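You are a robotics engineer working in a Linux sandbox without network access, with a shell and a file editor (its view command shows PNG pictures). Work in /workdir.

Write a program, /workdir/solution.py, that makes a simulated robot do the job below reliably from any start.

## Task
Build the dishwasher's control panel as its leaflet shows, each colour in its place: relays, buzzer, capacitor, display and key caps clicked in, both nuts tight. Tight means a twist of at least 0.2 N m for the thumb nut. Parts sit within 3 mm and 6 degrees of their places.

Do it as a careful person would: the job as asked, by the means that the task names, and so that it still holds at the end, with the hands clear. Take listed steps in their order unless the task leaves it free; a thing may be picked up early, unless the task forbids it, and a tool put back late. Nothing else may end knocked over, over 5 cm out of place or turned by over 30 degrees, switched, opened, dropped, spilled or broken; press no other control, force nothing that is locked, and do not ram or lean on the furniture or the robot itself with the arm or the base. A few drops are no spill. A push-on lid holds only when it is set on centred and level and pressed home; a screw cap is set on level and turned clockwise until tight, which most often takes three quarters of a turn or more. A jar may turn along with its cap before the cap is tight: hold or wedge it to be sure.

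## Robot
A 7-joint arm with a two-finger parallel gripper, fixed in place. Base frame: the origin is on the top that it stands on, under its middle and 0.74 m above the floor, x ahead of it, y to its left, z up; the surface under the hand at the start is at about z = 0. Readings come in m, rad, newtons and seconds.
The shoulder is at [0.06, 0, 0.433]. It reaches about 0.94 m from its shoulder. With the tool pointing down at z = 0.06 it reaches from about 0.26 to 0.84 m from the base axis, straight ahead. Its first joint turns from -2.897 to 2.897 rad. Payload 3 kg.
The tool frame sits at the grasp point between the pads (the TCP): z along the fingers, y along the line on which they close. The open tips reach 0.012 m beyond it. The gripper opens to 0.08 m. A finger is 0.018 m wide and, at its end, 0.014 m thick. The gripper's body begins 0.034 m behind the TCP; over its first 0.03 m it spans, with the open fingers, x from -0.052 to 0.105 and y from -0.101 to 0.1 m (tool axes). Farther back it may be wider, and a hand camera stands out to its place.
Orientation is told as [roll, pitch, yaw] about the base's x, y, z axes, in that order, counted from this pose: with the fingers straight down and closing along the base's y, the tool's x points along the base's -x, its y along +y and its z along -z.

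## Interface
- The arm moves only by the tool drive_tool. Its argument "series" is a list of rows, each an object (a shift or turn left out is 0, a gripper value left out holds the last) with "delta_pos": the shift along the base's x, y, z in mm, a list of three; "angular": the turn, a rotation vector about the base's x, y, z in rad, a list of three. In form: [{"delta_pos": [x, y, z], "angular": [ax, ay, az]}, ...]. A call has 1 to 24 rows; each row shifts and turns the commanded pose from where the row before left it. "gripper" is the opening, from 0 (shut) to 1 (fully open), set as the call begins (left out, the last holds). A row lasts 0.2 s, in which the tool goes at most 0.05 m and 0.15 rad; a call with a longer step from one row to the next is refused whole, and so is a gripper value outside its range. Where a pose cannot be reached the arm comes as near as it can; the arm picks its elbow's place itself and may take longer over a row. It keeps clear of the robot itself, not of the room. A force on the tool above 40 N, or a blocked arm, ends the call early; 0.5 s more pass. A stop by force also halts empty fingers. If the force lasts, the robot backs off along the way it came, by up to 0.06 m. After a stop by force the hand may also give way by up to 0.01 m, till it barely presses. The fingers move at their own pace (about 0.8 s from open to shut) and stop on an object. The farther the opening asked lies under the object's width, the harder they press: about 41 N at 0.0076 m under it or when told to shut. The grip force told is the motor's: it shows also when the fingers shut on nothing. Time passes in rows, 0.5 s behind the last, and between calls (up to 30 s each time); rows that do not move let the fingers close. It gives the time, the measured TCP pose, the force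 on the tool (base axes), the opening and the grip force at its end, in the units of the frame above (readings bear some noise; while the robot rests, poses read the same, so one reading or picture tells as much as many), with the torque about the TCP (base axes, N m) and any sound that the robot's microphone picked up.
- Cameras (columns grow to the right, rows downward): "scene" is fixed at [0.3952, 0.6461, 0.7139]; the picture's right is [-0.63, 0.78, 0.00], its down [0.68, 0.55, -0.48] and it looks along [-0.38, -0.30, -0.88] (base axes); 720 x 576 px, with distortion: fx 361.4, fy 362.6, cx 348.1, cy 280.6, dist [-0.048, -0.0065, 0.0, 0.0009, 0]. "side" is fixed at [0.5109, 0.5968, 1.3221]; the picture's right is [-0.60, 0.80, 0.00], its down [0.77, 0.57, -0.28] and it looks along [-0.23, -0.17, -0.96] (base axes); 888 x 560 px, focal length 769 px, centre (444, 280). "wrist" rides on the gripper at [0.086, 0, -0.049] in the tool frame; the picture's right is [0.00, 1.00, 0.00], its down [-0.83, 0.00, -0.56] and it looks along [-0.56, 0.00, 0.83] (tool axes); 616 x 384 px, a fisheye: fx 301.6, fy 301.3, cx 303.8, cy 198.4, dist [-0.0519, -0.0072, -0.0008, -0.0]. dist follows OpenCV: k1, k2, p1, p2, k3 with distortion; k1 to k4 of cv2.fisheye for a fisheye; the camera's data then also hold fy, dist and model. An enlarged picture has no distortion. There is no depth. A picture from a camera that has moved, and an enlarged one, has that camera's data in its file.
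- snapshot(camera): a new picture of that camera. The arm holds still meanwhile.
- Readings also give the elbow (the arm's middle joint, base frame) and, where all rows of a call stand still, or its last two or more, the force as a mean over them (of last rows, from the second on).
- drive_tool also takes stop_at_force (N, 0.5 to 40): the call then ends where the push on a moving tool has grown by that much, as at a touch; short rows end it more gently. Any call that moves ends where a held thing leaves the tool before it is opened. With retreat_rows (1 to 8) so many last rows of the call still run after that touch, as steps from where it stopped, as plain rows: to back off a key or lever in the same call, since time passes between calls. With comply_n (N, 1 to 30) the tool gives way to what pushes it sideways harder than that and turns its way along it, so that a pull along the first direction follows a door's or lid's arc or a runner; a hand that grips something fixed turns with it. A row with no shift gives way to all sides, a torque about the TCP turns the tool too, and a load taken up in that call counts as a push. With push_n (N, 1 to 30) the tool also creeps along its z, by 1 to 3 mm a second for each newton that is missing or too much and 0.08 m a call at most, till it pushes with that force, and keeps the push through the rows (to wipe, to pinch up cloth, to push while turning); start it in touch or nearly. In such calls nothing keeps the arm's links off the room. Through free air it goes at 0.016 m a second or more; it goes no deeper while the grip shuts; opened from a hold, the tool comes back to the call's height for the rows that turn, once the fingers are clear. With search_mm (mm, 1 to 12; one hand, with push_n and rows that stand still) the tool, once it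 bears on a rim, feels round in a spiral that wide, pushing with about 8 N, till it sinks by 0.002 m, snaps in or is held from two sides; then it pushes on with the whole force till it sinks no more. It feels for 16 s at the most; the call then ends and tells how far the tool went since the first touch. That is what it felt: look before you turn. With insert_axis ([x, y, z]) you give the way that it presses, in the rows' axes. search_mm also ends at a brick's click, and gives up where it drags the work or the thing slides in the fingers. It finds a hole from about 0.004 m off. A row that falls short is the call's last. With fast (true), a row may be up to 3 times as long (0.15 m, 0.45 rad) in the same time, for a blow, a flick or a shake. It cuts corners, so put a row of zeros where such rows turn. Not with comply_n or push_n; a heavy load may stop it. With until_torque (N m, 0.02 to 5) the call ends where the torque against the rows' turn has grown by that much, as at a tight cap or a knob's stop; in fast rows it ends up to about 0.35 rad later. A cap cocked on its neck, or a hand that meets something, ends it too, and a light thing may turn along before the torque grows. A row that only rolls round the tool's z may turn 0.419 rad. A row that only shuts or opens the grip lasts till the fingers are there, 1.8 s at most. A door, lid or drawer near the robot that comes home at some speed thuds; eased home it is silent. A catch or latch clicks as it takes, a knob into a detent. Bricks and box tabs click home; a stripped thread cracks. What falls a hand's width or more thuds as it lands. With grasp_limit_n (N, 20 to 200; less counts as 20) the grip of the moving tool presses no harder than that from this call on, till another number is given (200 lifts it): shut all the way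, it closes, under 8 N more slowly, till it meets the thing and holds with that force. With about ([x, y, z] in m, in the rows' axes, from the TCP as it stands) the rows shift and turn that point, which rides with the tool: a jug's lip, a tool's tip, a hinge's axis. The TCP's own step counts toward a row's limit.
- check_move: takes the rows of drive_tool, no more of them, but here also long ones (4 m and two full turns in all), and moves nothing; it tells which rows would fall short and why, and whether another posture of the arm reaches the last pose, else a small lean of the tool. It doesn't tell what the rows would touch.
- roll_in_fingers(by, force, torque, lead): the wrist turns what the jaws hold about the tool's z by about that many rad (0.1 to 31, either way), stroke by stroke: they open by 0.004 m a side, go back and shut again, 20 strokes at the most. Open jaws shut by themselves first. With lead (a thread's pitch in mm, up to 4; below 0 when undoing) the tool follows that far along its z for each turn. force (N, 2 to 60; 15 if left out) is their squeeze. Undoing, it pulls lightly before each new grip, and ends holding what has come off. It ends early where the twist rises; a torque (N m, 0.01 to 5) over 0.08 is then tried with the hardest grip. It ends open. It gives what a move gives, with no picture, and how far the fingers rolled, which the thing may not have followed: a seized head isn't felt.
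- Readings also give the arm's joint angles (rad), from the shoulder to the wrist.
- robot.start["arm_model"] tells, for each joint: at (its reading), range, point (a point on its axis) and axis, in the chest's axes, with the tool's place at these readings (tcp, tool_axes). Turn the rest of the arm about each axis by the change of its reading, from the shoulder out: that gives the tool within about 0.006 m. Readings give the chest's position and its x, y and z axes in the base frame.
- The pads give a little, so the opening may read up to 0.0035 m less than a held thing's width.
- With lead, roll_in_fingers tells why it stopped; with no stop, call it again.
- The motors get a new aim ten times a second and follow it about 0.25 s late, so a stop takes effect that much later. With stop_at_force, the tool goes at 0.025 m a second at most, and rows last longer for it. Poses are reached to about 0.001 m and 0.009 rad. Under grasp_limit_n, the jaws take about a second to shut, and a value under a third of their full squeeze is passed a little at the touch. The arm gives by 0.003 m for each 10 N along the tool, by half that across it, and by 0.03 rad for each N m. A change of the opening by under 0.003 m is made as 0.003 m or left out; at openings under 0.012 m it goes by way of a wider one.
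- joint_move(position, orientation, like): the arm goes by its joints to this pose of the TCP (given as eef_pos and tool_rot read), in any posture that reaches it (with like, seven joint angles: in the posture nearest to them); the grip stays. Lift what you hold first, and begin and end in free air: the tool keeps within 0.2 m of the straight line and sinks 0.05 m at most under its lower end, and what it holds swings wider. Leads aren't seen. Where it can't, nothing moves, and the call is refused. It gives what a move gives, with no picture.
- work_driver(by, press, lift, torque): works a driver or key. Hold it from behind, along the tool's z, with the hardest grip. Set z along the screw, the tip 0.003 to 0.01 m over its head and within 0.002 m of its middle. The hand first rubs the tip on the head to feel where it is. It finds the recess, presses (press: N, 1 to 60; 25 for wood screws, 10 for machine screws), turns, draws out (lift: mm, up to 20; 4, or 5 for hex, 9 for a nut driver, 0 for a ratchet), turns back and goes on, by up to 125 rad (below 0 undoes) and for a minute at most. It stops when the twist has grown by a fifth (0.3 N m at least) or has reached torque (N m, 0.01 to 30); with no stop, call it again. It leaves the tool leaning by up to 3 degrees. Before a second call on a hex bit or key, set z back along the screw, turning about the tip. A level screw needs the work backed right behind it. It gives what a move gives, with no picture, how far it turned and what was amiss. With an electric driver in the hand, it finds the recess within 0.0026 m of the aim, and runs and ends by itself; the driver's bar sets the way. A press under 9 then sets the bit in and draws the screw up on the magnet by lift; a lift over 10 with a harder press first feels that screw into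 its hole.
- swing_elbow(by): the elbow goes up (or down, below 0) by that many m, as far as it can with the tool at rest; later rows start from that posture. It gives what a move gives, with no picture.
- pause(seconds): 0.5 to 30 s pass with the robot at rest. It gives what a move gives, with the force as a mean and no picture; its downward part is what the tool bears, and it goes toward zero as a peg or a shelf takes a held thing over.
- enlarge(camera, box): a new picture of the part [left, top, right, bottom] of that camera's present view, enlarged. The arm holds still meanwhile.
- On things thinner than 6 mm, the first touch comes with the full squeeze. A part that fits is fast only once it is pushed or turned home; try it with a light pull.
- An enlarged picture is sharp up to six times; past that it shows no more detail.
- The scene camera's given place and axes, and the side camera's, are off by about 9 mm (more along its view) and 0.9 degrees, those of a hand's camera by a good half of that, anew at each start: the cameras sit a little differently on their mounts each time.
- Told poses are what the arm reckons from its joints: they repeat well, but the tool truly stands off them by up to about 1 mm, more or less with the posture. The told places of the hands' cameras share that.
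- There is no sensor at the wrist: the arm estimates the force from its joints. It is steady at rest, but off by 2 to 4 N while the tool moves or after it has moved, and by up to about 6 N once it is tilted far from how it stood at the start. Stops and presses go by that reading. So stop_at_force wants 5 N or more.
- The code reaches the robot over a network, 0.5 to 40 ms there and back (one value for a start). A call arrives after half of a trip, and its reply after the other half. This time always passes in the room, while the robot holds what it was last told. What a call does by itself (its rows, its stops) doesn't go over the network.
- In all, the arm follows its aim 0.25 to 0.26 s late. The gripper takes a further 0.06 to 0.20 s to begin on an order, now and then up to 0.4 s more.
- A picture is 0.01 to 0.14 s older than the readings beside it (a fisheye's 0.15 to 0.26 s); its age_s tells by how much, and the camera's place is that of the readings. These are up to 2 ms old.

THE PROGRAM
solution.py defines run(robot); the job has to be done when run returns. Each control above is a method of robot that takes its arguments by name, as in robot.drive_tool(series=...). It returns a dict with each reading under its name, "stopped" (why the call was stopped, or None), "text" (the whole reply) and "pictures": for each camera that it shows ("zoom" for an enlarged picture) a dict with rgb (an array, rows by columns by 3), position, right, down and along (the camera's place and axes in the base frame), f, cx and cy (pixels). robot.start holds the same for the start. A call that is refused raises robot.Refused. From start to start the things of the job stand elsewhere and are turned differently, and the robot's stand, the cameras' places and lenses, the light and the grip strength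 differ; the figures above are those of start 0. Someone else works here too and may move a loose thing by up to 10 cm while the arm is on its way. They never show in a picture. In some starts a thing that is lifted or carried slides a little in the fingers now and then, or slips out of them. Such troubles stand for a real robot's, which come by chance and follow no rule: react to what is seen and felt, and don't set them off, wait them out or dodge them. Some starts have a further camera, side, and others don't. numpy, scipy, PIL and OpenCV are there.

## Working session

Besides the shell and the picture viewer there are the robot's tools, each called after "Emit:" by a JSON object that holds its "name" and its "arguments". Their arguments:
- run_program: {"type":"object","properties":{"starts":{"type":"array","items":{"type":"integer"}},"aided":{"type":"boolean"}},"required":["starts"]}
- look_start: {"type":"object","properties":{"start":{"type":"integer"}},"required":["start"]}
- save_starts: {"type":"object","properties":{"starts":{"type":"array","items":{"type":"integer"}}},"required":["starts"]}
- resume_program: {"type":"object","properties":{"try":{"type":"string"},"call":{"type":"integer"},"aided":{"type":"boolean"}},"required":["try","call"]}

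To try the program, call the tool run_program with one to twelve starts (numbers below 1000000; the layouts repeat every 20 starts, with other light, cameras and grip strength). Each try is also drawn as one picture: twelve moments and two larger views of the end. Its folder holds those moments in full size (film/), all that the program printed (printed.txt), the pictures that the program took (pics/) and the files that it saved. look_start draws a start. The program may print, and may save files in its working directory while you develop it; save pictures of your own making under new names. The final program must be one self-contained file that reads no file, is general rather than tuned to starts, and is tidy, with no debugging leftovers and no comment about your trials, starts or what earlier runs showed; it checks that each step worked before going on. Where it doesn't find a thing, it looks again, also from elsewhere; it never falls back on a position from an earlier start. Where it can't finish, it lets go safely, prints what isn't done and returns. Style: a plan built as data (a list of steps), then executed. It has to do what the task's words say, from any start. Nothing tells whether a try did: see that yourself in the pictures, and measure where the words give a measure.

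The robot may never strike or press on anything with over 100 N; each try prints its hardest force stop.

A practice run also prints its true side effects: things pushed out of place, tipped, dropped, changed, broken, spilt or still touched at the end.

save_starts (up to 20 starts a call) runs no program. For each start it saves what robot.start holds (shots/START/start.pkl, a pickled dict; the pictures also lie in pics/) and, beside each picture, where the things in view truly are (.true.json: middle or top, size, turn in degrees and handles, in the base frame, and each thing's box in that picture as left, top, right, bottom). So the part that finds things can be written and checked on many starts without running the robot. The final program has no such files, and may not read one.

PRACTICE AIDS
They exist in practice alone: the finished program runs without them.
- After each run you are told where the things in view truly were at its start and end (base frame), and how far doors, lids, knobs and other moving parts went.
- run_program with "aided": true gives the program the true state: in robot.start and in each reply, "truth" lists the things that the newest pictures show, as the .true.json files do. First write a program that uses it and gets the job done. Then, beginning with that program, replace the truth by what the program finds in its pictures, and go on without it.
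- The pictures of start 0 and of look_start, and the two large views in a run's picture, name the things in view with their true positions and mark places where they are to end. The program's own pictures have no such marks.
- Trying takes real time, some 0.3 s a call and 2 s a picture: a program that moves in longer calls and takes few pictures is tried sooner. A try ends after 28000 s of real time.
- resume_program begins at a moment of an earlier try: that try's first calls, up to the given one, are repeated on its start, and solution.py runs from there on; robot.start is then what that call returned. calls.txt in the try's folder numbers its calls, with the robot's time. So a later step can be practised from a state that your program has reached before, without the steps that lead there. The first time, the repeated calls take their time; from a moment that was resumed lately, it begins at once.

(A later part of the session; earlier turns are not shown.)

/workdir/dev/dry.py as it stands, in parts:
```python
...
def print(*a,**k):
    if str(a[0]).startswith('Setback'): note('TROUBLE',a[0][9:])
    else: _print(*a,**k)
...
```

Emit:
{"name": "run_program", "arguments": {"starts": [184,185,186,187,188,189,190,191,192,193,194,195]}}

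```text
start 184: the program ran to its end; ended at 2218 s after 1551 calls; force stops 0; side effects: none; picture: runs/046_start184/film.png
truly, at the start (base frame, m): circuit board middle [0.078, 0.613, 0.012], turned -28.0 degrees; panel fascia middle [0.194, 0.029, 0.021], turned -97.0 degrees; black relay middle [0.441, 0.351, 0.011], turned 100.0 degrees; blue relay middle [0.504, 0.608, 0.011], turned 99.0 degrees; orange relay middle [0.388, 0.363, 0.011], turned 106.0 degrees; display module middle [0.36, 0.68, 0.012], turned 110.0 degrees; round buzzer middle [0.358, 0.474, 0.008], turned -43.0 degrees; brown capacitor middle [0.337, 0.342, 0.007], turned 74.0 degrees; red key cap middle [0.42, 0.218, 0.008], turned 62.0 degrees; white key cap middle [0.392, 0.168, 0.008], turned 14.0 degrees; yellow key cap middle [0.368, 0.528, 0.008], turned -177.0 degrees; purple key cap middle [0.392, 0.063, 0.008], turned -177.0 degrees; green key cap middle [0.368, 0.284, 0.008], turned -63.0 degrees; thumb nut middle [0.322, 0.1, 0.008], turned 82.0 degrees; thumb nut middle [0.366, -0.009, 0.008], turned 52.0 degrees; panel leaflet middle [0.572, 0.35, 0.133], turned -90.0 degrees
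truly, at the end (base frame, m): circuit board middle [0.243, 0.349, 0.03], turned -90.0 degrees; panel fascia middle [0.243, 0.349, 0.045], turned -90.0 degrees; black relay middle [0.264, 0.443, 0.031], turned -90.0 degrees; orange relay middle [0.264, 0.383, 0.031], turned 90.0 degrees; display module middle [0.22, 0.421, 0.033], turned -90.0 degrees; red key cap middle [0.22, 0.371, 0.047], turned -88.0 degrees; white key cap middle [0.22, 0.341, 0.047], turned -92.0 degrees; yellow key cap middle [0.22, 0.311, 0.047], turned -91.0 degrees; purple key cap middle [0.22, 0.281, 0.047], turned -88.0 degrees; green key cap middle [0.22, 0.251, 0.047], turned -89.0 degrees; thumb nut middle [0.239, 0.468, 0.058], turned 7.0 degrees; thumb nut middle [0.261, 0.232, 0.057], turned -47.0 degrees; panel leaflet middle [0.579, 0.358, 0.133], turned -89.0 degrees
Setback: the display slipped out of the fingers.
Setback: the arm finds no way.
Setback: the red key cap does not click in this way round.
Setback: the white key cap does not click in this way round.
Setback: the green key cap does not click in this way round.
The control panel is built.

start 185: the program ran to its end; ended at 2233 s after 1562 calls; force stops 2, the hardest at 40 N; side effects: none; picture: runs/046_start185/film.png
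truly, at the start (base frame, m): circuit board middle [0.079, 0.507, 0.012], turned 70.0 degrees; panel fascia middle [0.215, -0.1, 0.021], turned -102.0 degrees; black relay middle [0.377, 0.476, 0.011], turned -44.0 degrees; blue relay middle [0.4, 0.391, 0.011], turned -27.0 degrees; orange relay middle [0.285, 0.557, 0.011], turned 95.0 degrees; display module middle [0.327, 0.321, 0.012], turned 105.0 degrees; round buzzer middle [0.304, 0.504, 0.008], turned 14.0 degrees; brown capacitor middle [0.162, 0.2, 0.007], turned -140.0 degrees; red key cap middle [0.373, 0.085, 0.008], turned 155.0 degrees; white key cap middle [0.418, -0.068, 0.008], turned -98.0 degrees; yellow key cap middle [0.387, 0.29, 0.008], turned 36.0 degrees; purple key cap middle [0.453, -0.018, 0.008], turned 14.0 degrees; green key cap middle [0.358, 0.195, 0.008], turned -119.0 degrees; thumb nut middle [0.418, -0.121, 0.008], turned 176.0 degrees; thumb nut middle [0.348, 0.001, 0.008], turned -92.0 degrees
truly, at the end (base frame, m): circuit board middle [0.244, 0.25, 0.03], turned -90.0 degrees; panel fascia middle [0.244, 0.25, 0.044], turned -90.0 degrees; black relay middle [0.264, 0.344, 0.031], turned -90.0 degrees; blue relay middle [0.264, 0.314, 0.031], turned -90.0 degrees; orange relay middle [0.264, 0.284, 0.031], turned 90.0 degrees; display module middle [0.22, 0.322, 0.033], turned -90.0 degrees; round buzzer middle [0.265, 0.204, 0.029], turned -166.0 degrees; brown capacitor middle [0.265, 0.167, 0.031], turned 162.0 degrees; red key cap middle [0.22, 0.272, 0.047], turned -91.0 degrees; white key cap middle [0.221, 0.242, 0.047], turned -89.0 degrees; yellow key cap middle [0.221, 0.212, 0.047], turned -88.0 degrees; purple key cap middle [0.221, 0.182, 0.047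], turned 90.0 degrees; green key cap middle [0.221, 0.152, 0.047], turned 89.0 degrees; thumb nut middle [0.261, 0.132, 0.057], turned 76.0 degrees; thumb nut middle [0.239, 0.368, 0.058], turned 175.0 degrees; panel leaflet middle [0.576, 0.253, 0.133], turned -89.0 degrees
Setback: the red key cap does not click in this way round.
Setback: the white key cap does not click in this way round.
Setback: the green key cap does not click in this way round.
Setback: the arm cannot go down there.
Setback: the arm cannot go down there.
The control panel is built.

start 186: the program ran to its end; ended at 1865 s after 1231 calls; force stops 1, the hardest at 40 N; side effects: none; picture: runs/046_start186/film.png
truly, at the start (base frame, m): circuit board middle [0.046, 0.674, 0.012], turned 23.0 degrees; panel fascia middle [0.247, -0.007, 0.021], turned -74.0 degrees; black relay middle [0.495, 0.604, 0.011], turned 3.0 degrees; blue relay middle [0.36, 0.617, 0.011], turned -7.0 degrees; orange relay middle [0.213, 0.559, 0.011], turned 166.0 degrees; display module middle [0.068, 0.435, 0.012], turned 134.0 degrees; round buzzer middle [0.471, 0.695, 0.008], turned -62.0 degrees; brown capacitor middle [0.419, 0.557, 0.007], turned 174.0 degrees; red key cap middle [0.327, 0.369, 0.008], turned 29.0 degrees; white key cap middle [0.449, -0.023, 0.008], turned 45.0 degrees; yellow key cap middle [0.349, 0.228, 0.008], turned 32.0 degrees; purple key cap middle [0.435, 0.117, 0.008], turned 96.0 degrees; green key cap middle [0.374, 0.362, 0.008], turned 6.0 degrees; thumb nut middle [0.411, 0.184, 0.008], turned -168.0 degrees; thumb nut middle [0.363, 0.445, 0.008], turned -124.0 degrees; panel leaflet middle [0.572, 0.35, 0.133], turned -90.0 degrees
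truly, at the end (base frame, m): circuit board middle [0.243, 0.349, 0.03], turned -90.0 degrees; panel fascia middle [0.243, 0.349, 0.045], turned -90.0 degrees; black relay middle [0.264, 0.443, 0.031], turned 90.0 degrees; blue relay middle [0.264, 0.413, 0.031], turned 90.0 degrees; orange relay middle [0.264, 0.383, 0.031], turned 90.0 degrees; display module middle [0.22, 0.421, 0.033], turned -90.0 degrees; round buzzer middle [0.264, 0.303, 0.029], turned 148.0 degrees; red key cap middle [0.22, 0.371, 0.047], turned 90.0 degrees; white key cap middle [0.22, 0.341, 0.047], turned -90.0 degrees; yellow key cap middle [0.22, 0.311, 0.047], turned 91.0 degrees; purple key cap middle [0.22, 0.281, 0.047], turned 88.0 degrees; green key cap middle [0.22, 0.251, 0.047], turned 93.0 degrees; thumb nut middle [0.239, 0.468, 0.058], turned 119.0 degrees; thumb nut middle [0.261, 0.232, 0.057], turned 135.0 degrees; panel leaflet middle [0.577, 0.346, 0.133], turned -89.0 degrees
Setback: the circuit board slipped out of the fingers.
Setback: the purple key cap does not click in this way round.
The control panel is built.

start 187: the program ran to its end; ended at 2633 s after 1888 calls; force stops 1, the hardest at 40 N; side effects: none; picture: runs/046_start187/film.png
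truly, at the start (base frame, m): circuit board middle [0.221, 0.162, 0.012], turned 108.0 degrees; panel fascia middle [0.133, -0.518, 0.021], turned -103.0 degrees; black relay middle [0.398, -0.122, 0.011], turned 25.0 degrees; blue relay middle [0.362, -0.239, 0.011], turned 146.0 degrees; orange relay middle [0.526, 0.1, 0.011], turned -92.0 degrees; display module middle [0.394, 0.096, 0.012], turned -65.0 degrees; round buzzer middle [0.355, -0.18, 0.008], turned -150.0 degrees; brown capacitor middle [0.067, -0.19, 0.007], turned 151.0 degrees; red key cap middle [0.376, -0.393, 0.008], turned 17.0 degrees; white key cap middle [0.451, -0.605, 0.008], turned 172.0 degrees; yellow key cap middle [0.255, -0.389, 0.008], turned 123.0 degrees; purple key cap middle [0.305, -0.611, 0.008], turned 103.0 degrees; green key cap middle [0.348, -0.345, 0.008], turned -117.0 degrees; thumb nut middle [0.336, -0.468, 0.008], turned -2.0 degrees; thumb nut middle [0.49, -0.522, 0.008], turned 117.0 degrees; chipped impeller middle [0.203, -0.75, 0.011], turned -90.0 degrees
truly, at the end (base frame, m): circuit board middle [0.243, -0.2, 0.03], turned -90.0 degrees; panel fascia middle [0.243, -0.2, 0.045], turned -90.0 degrees; black relay middle [0.264, -0.106, 0.031], turned -91.0 degrees; blue relay middle [0.264, -0.136, 0.031], turned -90.0 degrees; display module middle [0.22, -0.128, 0.033], turned -90.0 degrees; red key cap middle [0.22, -0.178, 0.047], turned -90.0 degrees; white key cap middle [0.22, -0.208, 0.047], turned 89.0 degrees; yellow key cap middle [0.22, -0.238, 0.047], turned 92.0 degrees; purple key cap middle [0.219, -0.268, 0.047], turned -91.0 degrees; green key cap middle [0.219, -0.298, 0.047], turned -91.0 degrees; thumb nut middle [0.239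, -0.082, 0.058], turned -44.0 degrees; thumb nut middle [0.261, -0.318, 0.057], turned 16.0 degrees; panel leaflet middle [0.553, -0.2, 0.133], turned -91.0 degrees
Setback: the buzzer slipped out of the fingers.
Setback: the buzzer slipped out of the fingers.
Setback: the white key cap slipped out of the fingers.
Setback: the yellow key cap does not click in this way round.
Setback: the yellow key cap slipped out of the fingers.
Setback: the yellow key cap does not click in this way round.
Setback: the yellow key cap slipped out of the fingers.
Setback: the yellow key cap slipped out of the fingers.
Setback: the yellow key cap does not click in this way round.
Setback: the purple key cap does not click in this way round.
Setback: the purple key cap slipped out of the fingers.
Setback: the purple key cap slipped out of the fingers.
Setback: the purple key cap does not click in this way round.
Setback: the green key cap does not click in this way round.
Setback: the green key cap slipped out of the fingers.
Setback: the green key cap slipped out of the fingers.
The control panel is built.

start 188: the program ran to its end; ended at 2142 s after 1466 calls; force stops 2, the hardest at 59 N; side effects: none; picture: runs/046_start188/film.png
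truly, at the start (base frame, m): circuit board middle [0.274, 0.129, 0.012], turned -11.0 degrees; panel fascia middle [-0.137, -0.333, 0.021], turned -146.0 degrees; black relay middle [0.385, -0.173, 0.011], turned 128.0 degrees; blue relay middle [0.438, -0.042, 0.011], turned -81.0 degrees; orange relay middle [0.485, 0.046, 0.011], turned -171.0 degrees; display module middle [0.259, -0.241, 0.012], turned 37.0 degrees; round buzzer middle [0.329, -0.184, 0.008], turned 178.0 degrees; brown capacitor middle [0.407, -0.078, 0.007], turned -168.0 degrees; red key cap middle [-0.051, -0.515, 0.008], turned 168.0 degrees; white key cap middle [0.179, -0.308, 0.008], turned -160.0 degrees; yellow key cap middle [0.034, -0.383, 0.008], turned -133.0 degrees; purple key cap middle [0.24, -0.355, 0.008], turned -152.0 degrees; green key cap middle [0.115, -0.508, 0.008], turned -108.0 degrees; thumb nut middle [0.19, -0.573, 0.008], turned 1.0 degrees; thumb nut middle [0.129, -0.346, 0.008], turned 60.0 degrees; panel leaflet middle [0.404, -0.404, 0.133], turned -135.0 degrees
truly, at the end (base frame, m): circuit board middle [0.173, -0.172, 0.03], turned -135.0 degrees; panel fascia middle [0.173, -0.172, 0.045], turned -135.0 degrees; black relay middle [0.254, -0.12, 0.031], turned -136.0 degrees; display module middle [0.207, -0.105, 0.033], turned -135.0 degrees; red key cap middle [0.172, -0.14, 0.047], turned -133.0 degrees; white key cap middle [0.151, -0.161, 0.047], turned -135.0 degrees; yellow key cap middle [0.129, -0.182, 0.047], turned -135.0 degrees; purple key cap middle [0.108, -0.203, 0.047], turned 44.0 degrees; green key cap middle [0.087, -0.225, 0.047], turned -135.0 degrees; thumb nut middle [0.101, -0.268, 0.057], turned -142.0 degrees;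 thumb nut middle [0.252, -0.086, 0.058], turned -72.0 degrees; panel leaflet middle [0.404, -0.404, 0.133], turned -135.0 degrees
Setback: the red key cap does not click in this way round.
Setback: the white key cap does not click in this way round.
Setback: the white key cap slipped out of the fingers.
Setback: the white key cap does not click in this way round.
The control panel is built.

start 189: the program ran to its end; ended at 2064 s after 1390 calls; force stops 1, the hardest at 40 N; side effects: none; picture: runs/046_start189/film.png
truly, at the start (base frame, m): circuit board middle [0.093, 0.623, 0.012], turned -57.0 degrees; panel fascia middle [0.193, -0.058, 0.021], turned -87.0 degrees; black relay middle [0.31, 0.504, 0.011], turned -37.0 degrees; blue relay middle [0.239, 0.608, 0.011], turned -14.0 degrees; orange relay middle [0.144, 0.343, 0.011], turned -166.0 degrees; display module middle [0.363, 0.185, 0.012], turned -133.0 degrees; round buzzer middle [0.434, 0.649, 0.008], turned -91.0 degrees; brown capacitor middle [0.403, 0.57, 0.007], turned 99.0 degrees; red key cap middle [0.436, 0.154, 0.008], turned 149.0 degrees; white key cap middle [0.371, -0.1, 0.008], turned 35.0 degrees; yellow key cap middle [0.372, 0.41, 0.008], turned -131.0 degrees; purple key cap middle [0.574, -0.068, 0.008], turned 68.0 degrees; green key cap middle [0.434, 0.246, 0.008], turned -125.0 degrees; thumb nut middle [0.385, 0.309, 0.008], turned -20.0 degrees; thumb nut middle [0.292, 0.016, 0.008], turned 37.0 degrees
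truly, at the end (base frame, m): circuit board middle [0.243, 0.3, 0.03], turned -90.0 degrees; panel fascia middle [0.243, 0.299, 0.045], turned -90.0 degrees; black relay middle [0.264, 0.394, 0.031], turned 90.0 degrees; display module middle [0.22, 0.372, 0.033], turned -90.0 degrees; red key cap middle [0.22, 0.322, 0.047], turned -91.0 degrees; white key cap middle [0.22, 0.292, 0.047], turned 89.0 degrees; yellow key cap middle [0.22, 0.262, 0.047], turned 88.0 degrees; purple key cap middle [0.22, 0.232, 0.047], turned -91.0 degrees; green key cap middle [0.22, 0.202, 0.047], turned 90.0 degrees; thumb nut middle [0.261, 0.182, 0.057], turned -118.0 degrees; thumb nut middle [0.239, 0.418, 0.058], turned -51.0 degrees; panel leaflet middle [0.575, 0.305, 0.133], turned -89.0 degrees
Setback: the red key cap does not click in this way round.
Setback: the yellow key cap does not click in this way round.
Setback: the purple key cap does not click in this way round.
The control panel is built.

start 190: the program ran to its end; ended at 1830 s after 1304 calls; force stops 2, the hardest at 55 N; side effects: none; picture: runs/046_start190/film.png
truly, at the start (base frame, m): circuit board middle [0.226, 0.006, 0.012], turned -90.0 degrees; panel fascia middle [0.121, -0.64, 0.021], turned -69.0 degrees; black relay middle [0.363, -0.05, 0.011], turned -46.0 degrees; blue relay middle [0.456, 0.037, 0.011], turned 116.0 degrees; orange relay middle [0.068, -0.155, 0.011], turned 103.0 degrees; display module middle [0.413, -0.113, 0.012], turned -74.0 degrees; round buzzer middle [0.137, -0.216, 0.008], turned 99.0 degrees; brown capacitor middle [0.388, -0.434, 0.007], turned 63.0 degrees; red key cap middle [0.38, -0.635, 0.008], turned 51.0 degrees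; white key cap middle [0.329, -0.476, 0.008], turned 56.0 degrees; yellow key cap middle [0.337, -0.161, 0.008], turned 168.0 degrees; purple key cap middle [0.366, -0.316, 0.008], turned 179.0 degrees; green key cap middle [0.416, -0.274, 0.008], turned 147.0 degrees; thumb nut middle [0.361, -0.217, 0.008], turned -64.0 degrees; thumb nut middle [0.251, -0.708, 0.008], turned 101.0 degrees; panel leaflet middle [0.572, -0.3, 0.133], turned -90.0 degrees
truly, at the end (base frame, m): circuit board middle [0.243, -0.3, 0.03], turned -90.0 degrees; panel fascia middle [0.243, -0.3, 0.044], turned -90.0 degrees; black relay middle [0.264, -0.206, 0.031], turned 90.0 degrees; blue relay middle [0.264, -0.236, 0.031], turned -90.0 degrees; orange relay middle [0.264, -0.266, 0.031], turned 91.0 degrees; display module middle [0.22, -0.228, 0.033], turned -90.0 degrees; round buzzer middle [0.264, -0.346, 0.029], turned 113.0 degrees; brown capacitor middle [0.264, -0.383, 0.031], turned 104.0 degrees; red key cap middle [0.22, -0.278, 0.047], turned -92.0 degrees; white key cap middle [0.22, -0.308, 0.047], turned 89.0 degrees; yellow key cap middle [0.22, -0.338, 0.047], turned -90.0 degrees; purple key cap middle [0.22, -0.368, 0.047], turned -89.0 degrees; green key cap middle [0.22, -0.398, 0.047], turned 89.0 degrees; thumb nut middle [0.261, -0.418, 0.057], turned -170.0 degrees; thumb nut middle [0.239, -0.182, 0.057], turned -16.0 degrees; panel leaflet middle [0.574, -0.301, 0.133], turned -91.0 degrees
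Setback: the fascia slipped out of the fingers.
Setback: the red key cap does not click in this way round.
Setback: the red key cap slipped out of the fingers.
Setback: the red key cap slipped out of the fingers.
Setback: the purple key cap slipped out of the fingers.
Setback: the green key cap does not click in this way round.
The control panel is built.

start 191: the program ran to its end; ended at 2304 s after 1598 calls; force stops 2, the hardest at 48 N; side effects: none; picture: runs/046_start191/film.png
truly, at the start (base frame, m): circuit board middle [0.272, 0.118, 0.012], turned 32.0 degrees; panel fascia middle [-0.152, -0.301, 0.021], turned -118.0 degrees; black relay middle [0.442, -0.019, 0.011], turned -97.0 degrees; blue relay middle [0.439, -0.169, 0.011], turned 112.0 degrees; orange relay middle [0.548, -0.097, 0.011], turned 74.0 degrees; display module middle [0.227, -0.367, 0.012], turned -172.0 degrees; round buzzer middle [0.342, -0.226, 0.008], turned 43.0 degrees; brown capacitor middle [0.364, -0.1, 0.007], turned 93.0 degrees; red key cap middle [0.277, -0.231, 0.008], turned -76.0 degrees; white key cap middle [0.16, -0.54, 0.008], turned -93.0 degrees; yellow key cap middle [0.043, -0.558, 0.008], turned 101.0 degrees; purple key cap middle [0.209, -0.633, 0.008], turned 40.0 degrees; green key cap middle [0.289, -0.29, 0.008], turned -85.0 degrees; thumb nut middle [0.161, -0.322, 0.008], turned -117.0 degrees; thumb nut middle [0.137, -0.417, 0.008], turned 128.0 degrees; panel leaflet middle [0.404, -0.397, 0.133], turned -134.0 degrees
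truly, at the end (base frame, m): circuit board middle [0.172, -0.172, 0.03], turned -135.0 degrees; panel fascia middle [0.172, -0.173, 0.045], turned -135.0 degrees; black relay middle [0.253, -0.121, 0.031], turned -135.0 degrees; blue relay middle [0.232, -0.142, 0.031], turned -135.0 degrees; orange relay middle [0.211, -0.163, 0.031], turned 45.0 degrees; display module middle [0.206, -0.105, 0.033], turned -135.0 degrees; round buzzer middle [0.154, -0.22, 0.029], turned 163.0 degrees; brown capacitor middle [0.128, -0.246, 0.031], turned -146.0 degrees; red key cap middle [0.171, -0.141, 0.047], turned 45.0 degrees; white key cap middle [0.15, -0.162, 0.047], turned 46.0 degrees; yellow key cap middle [0.129, -0.183, 0.047], turned -134.0 degrees; purple key cap middle [0.107, -0.204, 0.047], turned -134.0 degrees; green key cap middle [0.086, -0.225, 0.047], turned 45.0 degrees; thumb nut middle [0.252, -0.086, 0.058], turned -77.0 degrees; thumb nut middle [0.101, -0.268, 0.057], turned -17.0 degrees; panel leaflet middle [0.404, -0.397, 0.133], turned -134.0 degrees
Setback: the blue relay slipped out of the fingers.
Setback: the hand met something on its way to the blue relay.
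Setback: the blue relay could not be brought to its seat.
Setback: the left nut slipped out of the fingers.
Setback: the arm finds no way.
Setback: the red key cap does not click in this way round.
Setback: the white key cap slipped out of the fingers.
Setback: the yellow key cap slipped out of the fingers.
Setback: the yellow key cap does not click in this way round.
Setback: the yellow key cap slipped out of the fingers.
Setback: the hand met something on its way to the yellow key cap.
Setback: the purple key cap does not click in this way round.
Setback: the purple key cap slipped out of the fingers.
The control panel is built.

start 192: the program ran to its end; ended at 1637 s after 1120 calls; force stops 0; side effects: none; picture: runs/046_start192/film.png
truly, at the start (base frame, m): circuit board middle [0.29, 0.166, 0.012], turned 93.0 degrees; panel fascia middle [0.157, -0.505, 0.021], turned -108.0 degrees; black relay middle [0.207, -0.001, 0.011], turned -81.0 degrees; blue relay middle [0.343, -0.048, 0.011], turned -6.0 degrees; orange relay middle [0.385, -0.334, 0.011], turned 115.0 degrees; display module middle [0.523, 0.121, 0.012], turned -22.0 degrees; round buzzer middle [0.462, 0.108, 0.008], turned -6.0 degrees; brown capacitor middle [0.339, -0.101, 0.007], turned -102.0 degrees; red key cap middle [0.357, -0.405, 0.008], turned 28.0 degrees; white key cap middle [0.282, -0.628, 0.008], turned 61.0 degrees; yellow key cap middle [0.305, -0.462, 0.008], turned 2.0 degrees; purple key cap middle [0.347, -0.268, 0.008], turned 18.0 degrees; green key cap middle [0.412, -0.225, 0.008], turned -62.0 degrees; thumb nut middle [0.33, -0.176, 0.008], turned 67.0 degrees; thumb nut middle [0.353, -0.465, 0.008], turned -43.0 degrees;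 panel leaflet middle [0.572, -0.2, 0.133], turned -90.0 degrees
truly, at the end (base frame, m): circuit board middle [0.243, -0.201, 0.03], turned -90.0 degrees; panel fascia middle [0.244, -0.201, 0.045], turned -90.0 degrees; orange relay middle [0.264, -0.167, 0.031], turned 90.0 degrees; display module middle [0.22, -0.129, 0.033], turned -90.0 degrees; red key cap middle [0.22, -0.179, 0.047], turned 90.0 degrees; white key cap middle [0.22, -0.209, 0.047], turned 91.0 degrees; yellow key cap middle [0.22, -0.239, 0.047], turned 90.0 degrees; purple key cap middle [0.221, -0.269, 0.047], turned 90.0 degrees; green key cap middle [0.221, -0.299, 0.047], turned -87.0 degrees; thumb nut middle [0.261, -0.318, 0.057], turned -27.0 degrees; thumb nut middle [0.239, -0.082, 0.058], turned -132.0 degrees; panel leaflet middle [0.574, -0.198, 0.133], turned -91.0 degrees
Setback: the hand met something on its way to the white key cap.
The control panel is built.

start 193: the program ran to its end; ended at 2118 s after 1429 calls; force stops 1, the hardest at 40 N; side effects: none; picture: runs/046_start193/film.png
truly, at the start (base frame, m): circuit board middle [0.407, 0.114, 0.012], turned -136.0 degrees; panel fascia middle [-0.12, -0.308, 0.021], turned -145.0 degrees; black relay middle [0.599, -0.132, 0.011], turned 46.0 degrees; blue relay middle [0.274, -0.028, 0.011], turned -150.0 degrees; orange relay middle [0.271, -0.309, 0.011], turned -127.0 degrees; display module middle [0.46, -0.135, 0.012], turned 64.0 degrees; round buzzer middle [0.372, -0.099, 0.008], turned 133.0 degrees; brown capacitor middle [0.562, -0.081, 0.007], turned -8.0 degrees; red key cap middle [-0.046, -0.586, 0.008], turned -51.0 degrees; white key cap middle [0.124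, -0.364, 0.008], turned 134.0 degrees; yellow key cap middle [0.192, -0.366, 0.008], turned -114.0 degrees; purple key cap middle [0.358, -0.241, 0.008], turned 166.0 degrees; green key cap middle [0.143, -0.481, 0.008], turned 126.0 degrees; thumb nut middle [0.262, -0.221, 0.008], turned -132.0 degrees; thumb nut middle [0.17, -0.544, 0.008], turned 142.0 degrees; panel leaflet middle [0.404, -0.404, 0.133], turned -135.0 degrees
truly, at the end (base frame, m): circuit board middle [0.172, -0.171, 0.03], turned -135.0 degrees; panel fascia middle [0.172, -0.171, 0.045], turned -135.0 degrees; black relay middle [0.253, -0.12, 0.031], turned -135.0 degrees; orange relay middle [0.211, -0.162, 0.031], turned -135.0 degrees; display module middle [0.207, -0.104, 0.033], turned -135.0 degrees; red key cap middle [0.171, -0.139, 0.047], turned -135.0 degrees; white key cap middle [0.15, -0.161, 0.047], turned 47.0 degrees; yellow key cap middle [0.129, -0.182, 0.047], turned 45.0 degrees; purple key cap middle [0.108, -0.203, 0.047], turned -135.0 degrees; green key cap middle [0.086, -0.224, 0.047], turned 45.0 degrees; thumb nut middle [0.252, -0.086, 0.058], turned 95.0 degrees; thumb nut middle [0.101, -0.268, 0.057], turned -8.0 degrees; panel leaflet middle [0.407, -0.405, 0.133], turned -136.0 degrees
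Setback: the red key cap does not click in this way round.
Setback: the white key cap does not click in this way round.
Setback: the green key cap does not click in this way round.
The control panel is built.

start 194: the program ran to its end; ended at 2859 s after 1982 calls; force stops 1, the hardest at 43 N; side effects: none; picture: runs/046_start194/film.png
truly, at the start (base frame, m): circuit board middle [0.301, 0.17, 0.012], turned -129.0 degrees; panel fascia middle [-0.047, -0.287, 0.021], turned -118.0 degrees; black relay middle [0.454, -0.043, 0.011], turned 97.0 degrees; blue relay middle [0.541, 0.23, 0.011], turned -102.0 degrees; orange relay middle [0.566, -0.046, 0.011], turned -139.0 degrees; display module middle [0.5, -0.023, 0.012], turned -51.0 degrees; round buzzer middle [0.423, -0.088, 0.008], turned -56.0 degrees; brown capacitor middle [0.457, -0.164, 0.007], turned 176.0 degrees; red key cap middle [0.12, -0.524, 0.008], turned -43.0 degrees; white key cap middle [0.155, -0.453, 0.008], turned -57.0 degrees; yellow key cap middle [0.255, -0.217, 0.008], turned 140.0 degrees; purple key cap middle [0.344, -0.205, 0.008], turned -142.0 degrees; green key cap middle [0.193, -0.291, 0.008], turned 107.0 degrees; thumb nut middle [0.213, -0.391, 0.008], turned -95.0 degrees; thumb nut middle [0.139, -0.268, 0.008], turned -141.0 degrees; panel leaflet middle [0.475, -0.334, 0.133], turned -135.0 degrees
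truly, at the end (base frame, m): circuit board middle [0.242, -0.102, 0.03], turned -135.0 degrees; panel fascia middle [0.242, -0.102, 0.045], turned -135.0 degrees; black relay middle [0.323, -0.05, 0.031], turned 45.0 degrees; blue relay middle [0.302, -0.071, 0.031], turned 46.0 degrees; orange relay middle [0.281, -0.092, 0.031], turned -135.0 degrees; display module middle [0.277, -0.035, 0.033], turned -135.0 degrees; round buzzer middle [0.224, -0.149, 0.029], turned -145.0 degrees; brown capacitor middle [0.198, -0.175, 0.031], turned 150.0 degrees; red key cap middle [0.241, -0.07, 0.047], turned 44.0 degrees; white key cap middle [0.22, -0.091, 0.047], turned 45.0 degrees; yellow key cap middle [0.199, -0.112, 0.047], turned -135.0 degrees; purple key cap middle [0.178, -0.133, 0.047], turned -136.0 degrees; green key cap middle [0.157, -0.155, 0.047], turned -138.0 degrees; thumb nut middle [0.172, -0.197, 0.057], turned 122.0 degrees; thumb nut middle [0.323, -0.015, 0.058], turned 88.0 degrees; panel leaflet middle [0.476, -0.334, 0.133], turned -135.0 degrees
Setback: the buzzer slipped out of the fingers.
Setback: the yellow key cap does not click in this way round.
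Setback: the yellow key cap slipped out of the fingers.
Setback: the yellow key cap does not click in this way round.
Setback: the yellow key cap slipped out of the fingers.
Setback: the yellow key cap does not click in this way round.
Setback: the purple key cap does not click in this way round.
Setback: the green key cap does not click in this way round.
Setback: the green key cap slipped out of the fingers.
Setback: the green key cap does not click in this way round.
The control panel is built.

start 195: the program ran to its end; ended at 2135 s after 1465 calls; force stops 1, the hardest at 40 N; side effects: none; picture: runs/046_start195/film.png
truly, at the start (base frame, m): circuit board middle [0.155, 0.378, 0.012], turned -176.0 degrees; panel fascia middle [0.156, -0.219, 0.021], turned -91.0 degrees; black relay middle [0.414, 0.241, 0.011], turned -34.0 degrees; blue relay middle [0.426, 0.302, 0.011], turned -168.0 degrees; orange relay middle [0.578, 0.39, 0.011], turned 98.0 degrees; display module middle [0.181, 0.503, 0.012], turned -54.0 degrees; round buzzer middle [0.389, 0.499, 0.008], turned 38.0 degrees; brown capacitor middle [0.365, 0.201, 0.007], turned 168.0 degrees; red key cap middle [0.261, -0.217, 0.008], turned -59.0 degrees; white key cap middle [0.43, -0.04, 0.008], turned -93.0 degrees; yellow key cap middle [0.338, -0.093, 0.008], turned 65.0 degrees; purple key cap middle [0.37, 0.032, 0.008], turned -7.0 degrees; green key cap middle [0.384, 0.133, 0.008], turned -18.0 degrees; thumb nut middle [0.352, -0.234, 0.008], turned 157.0 degrees; thumb nut middle [0.248, -0.302, 0.008], turned -6.0 degrees; panel leaflet middle [0.57, 0.085, 0.133], turned -90.0 degrees
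truly, at the end (base frame, m): circuit board middle [0.242, 0.099, 0.03], turned -90.0 degrees; panel fascia middle [0.243, 0.099, 0.045], turned -90.0 degrees; display module middle [0.219, 0.171, 0.033], turned -90.0 degrees; red key cap middle [0.219, 0.121, 0.047], turned 90.0 degrees; white key cap middle [0.219, 0.091, 0.047], turned -90.0 degrees; yellow key cap middle [0.219, 0.061, 0.047], turned -91.0 degrees; purple key cap middle [0.219, 0.031, 0.047], turned 90.0 degrees; green key cap middle [0.219, 0.001, 0.047], turned -90.0 degrees; thumb nut middle [0.261, -0.018, 0.057], turned 147.0 degrees; thumb nut middle [0.239, 0.218, 0.058], turned -99.0 degrees; panel leaflet middle [0.574, 0.086, 0.133], turned -89.0 degrees
Setback: the red key cap does not click in this way round.
Setback: the purple key cap does not click in this way round.
Setback: the green key cap does not click in this way round.
The control panel is built.
```

View /workdir/runs/046_start187/film.png

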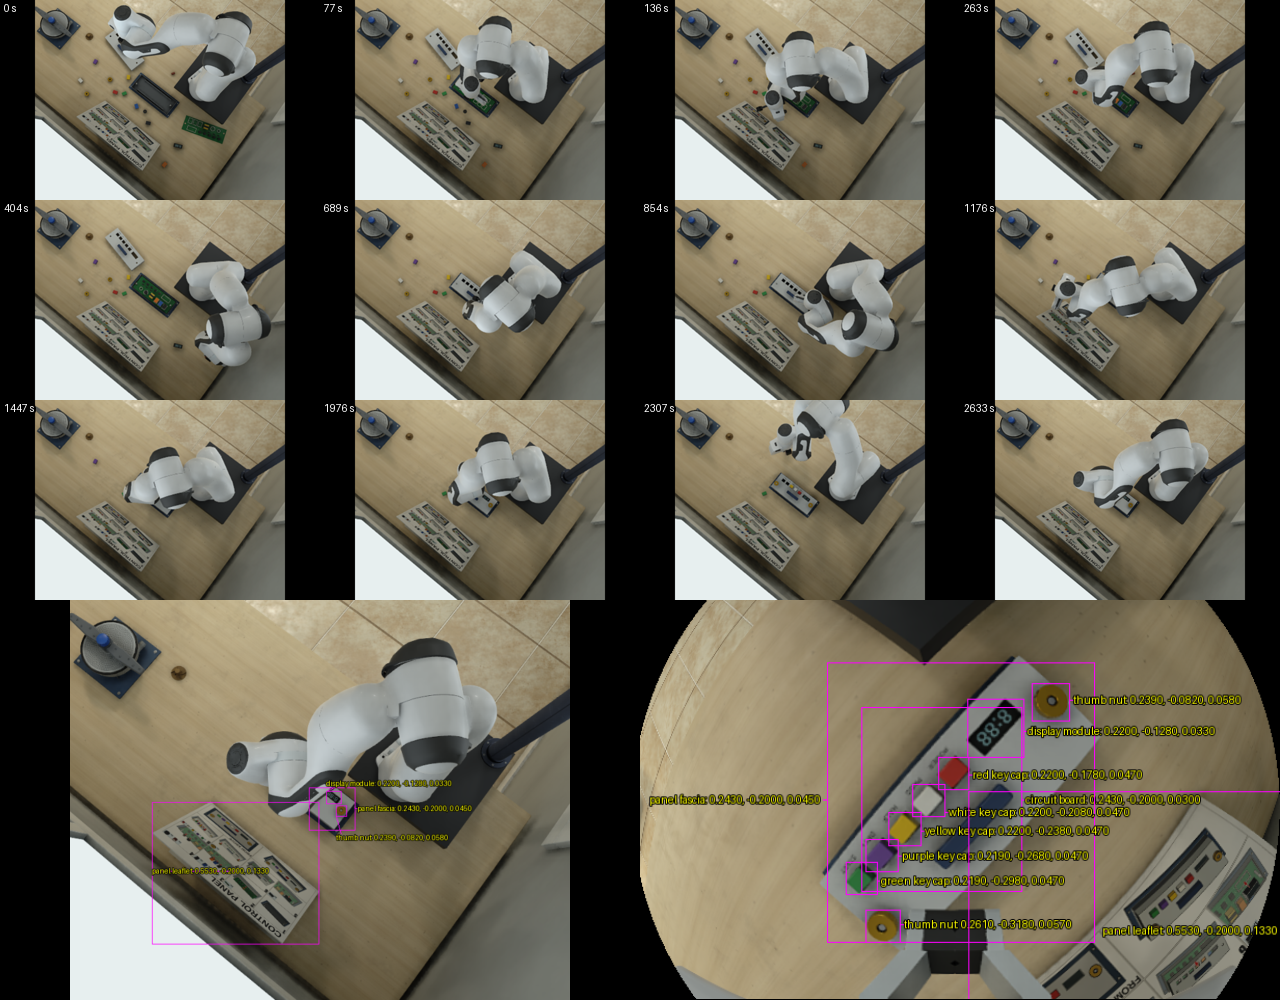

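View /workdir/runs/046_start191/film.png

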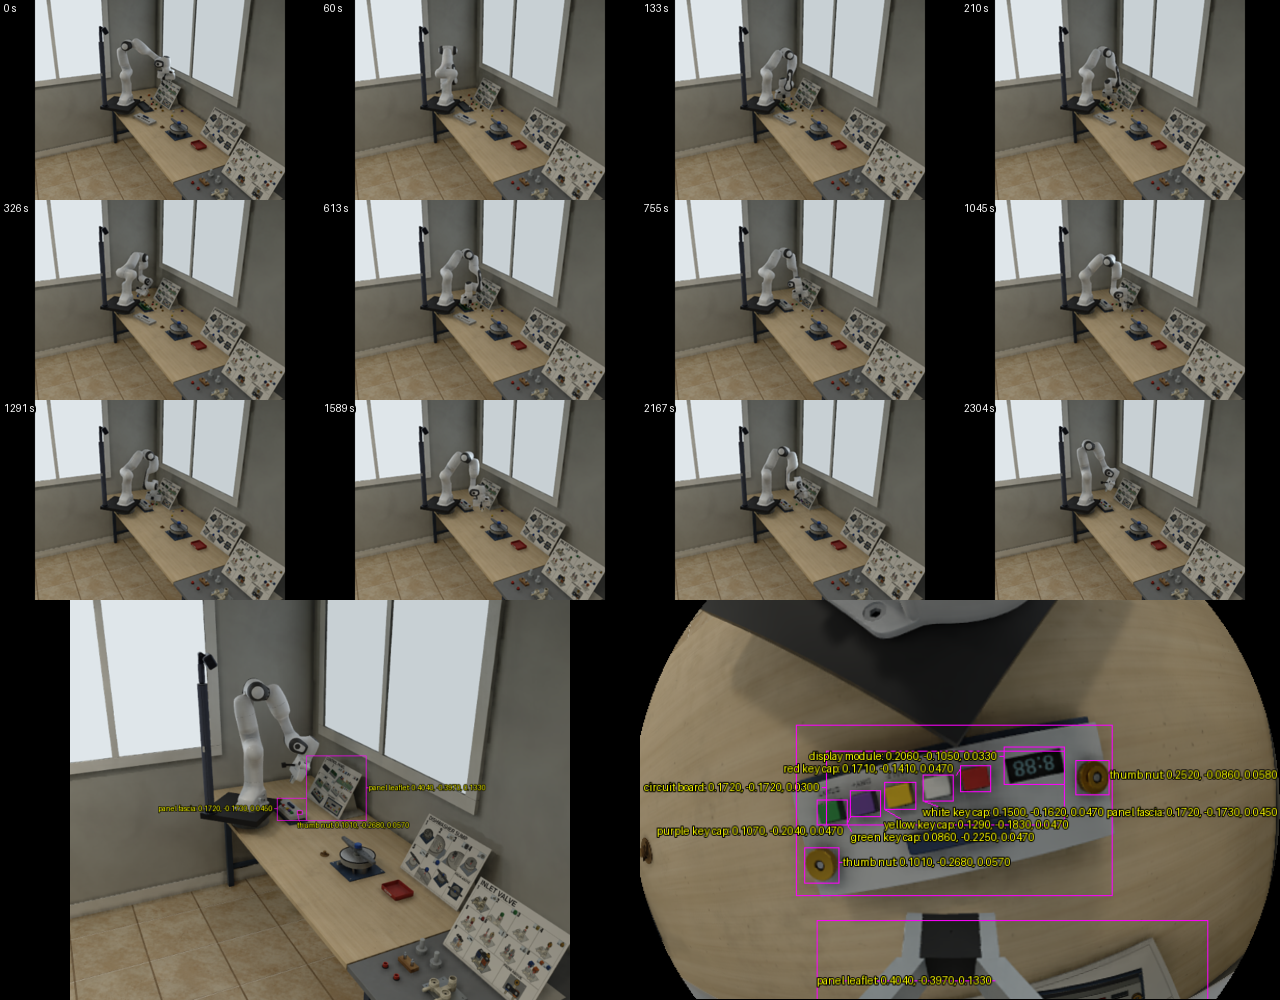

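```bash
cd /workdir && cmp solution.py runs/046_start195/solution.py && echo same-as-tested; python3 dev/lint.py; grep -nE "note\(|pickle|open\(|truth|np\.load|imread|imwrite" solution.py; echo "slips per try:"; for d in runs/044_start* runs/046_start*; do echo -n "${d##*start}:$(grep -c slipped $d/printed.txt) "; done; echo; ls runs/046_start187/film; ls runs/046_start187/pics | tail -5
```

```text
same-as-tested
unused []
undefined set()
long []
slips per try:
172:1 173:2 174:4 175:0 176:0 177:0 178:4 179:0 180:0 181:0 182:0 183:0 184:1 185:0 186:1 187:10 188:1 189:0 190:4 191:6 192:0 193:0 194:4 195:0 
00_0s.png
01_77s.png
02_136s.png
03_263s.png
04_404s.png
05_689s.png
06_854s.png
07_1176s.png
08_1447s.png
09_1976s.png
10_2307s.png
11_2633s.png
961_zoom.png
980_zoom.json
980_zoom.png
990_zoom.json
990_zoom.png
```

```bash
cd /workdir && python3 - <<'E'
import cv2,numpy as np
a=cv2.imread('runs/046_start187/film/00_0s.png',0).astype(np.float32); b=cv2.imread('runs/046_start187/film/11_2633s.png',0).astype(np.float32)
h,w=a.shape; print(a.shape)
x0,x1,y0,y1=int(.24*w),int(.42*w),int(.60*h),int(.74*h)
print('leaflet shift px',cv2.phaseCorrelate(a[y0:y1,x0:x1].copy(),b[y0:y1,x0:x1].copy()))
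E
```

```text
(400, 640)
leaflet shift px ((-0.8399759404507705, 1.120323900393803), 0.8844109876950582)
```

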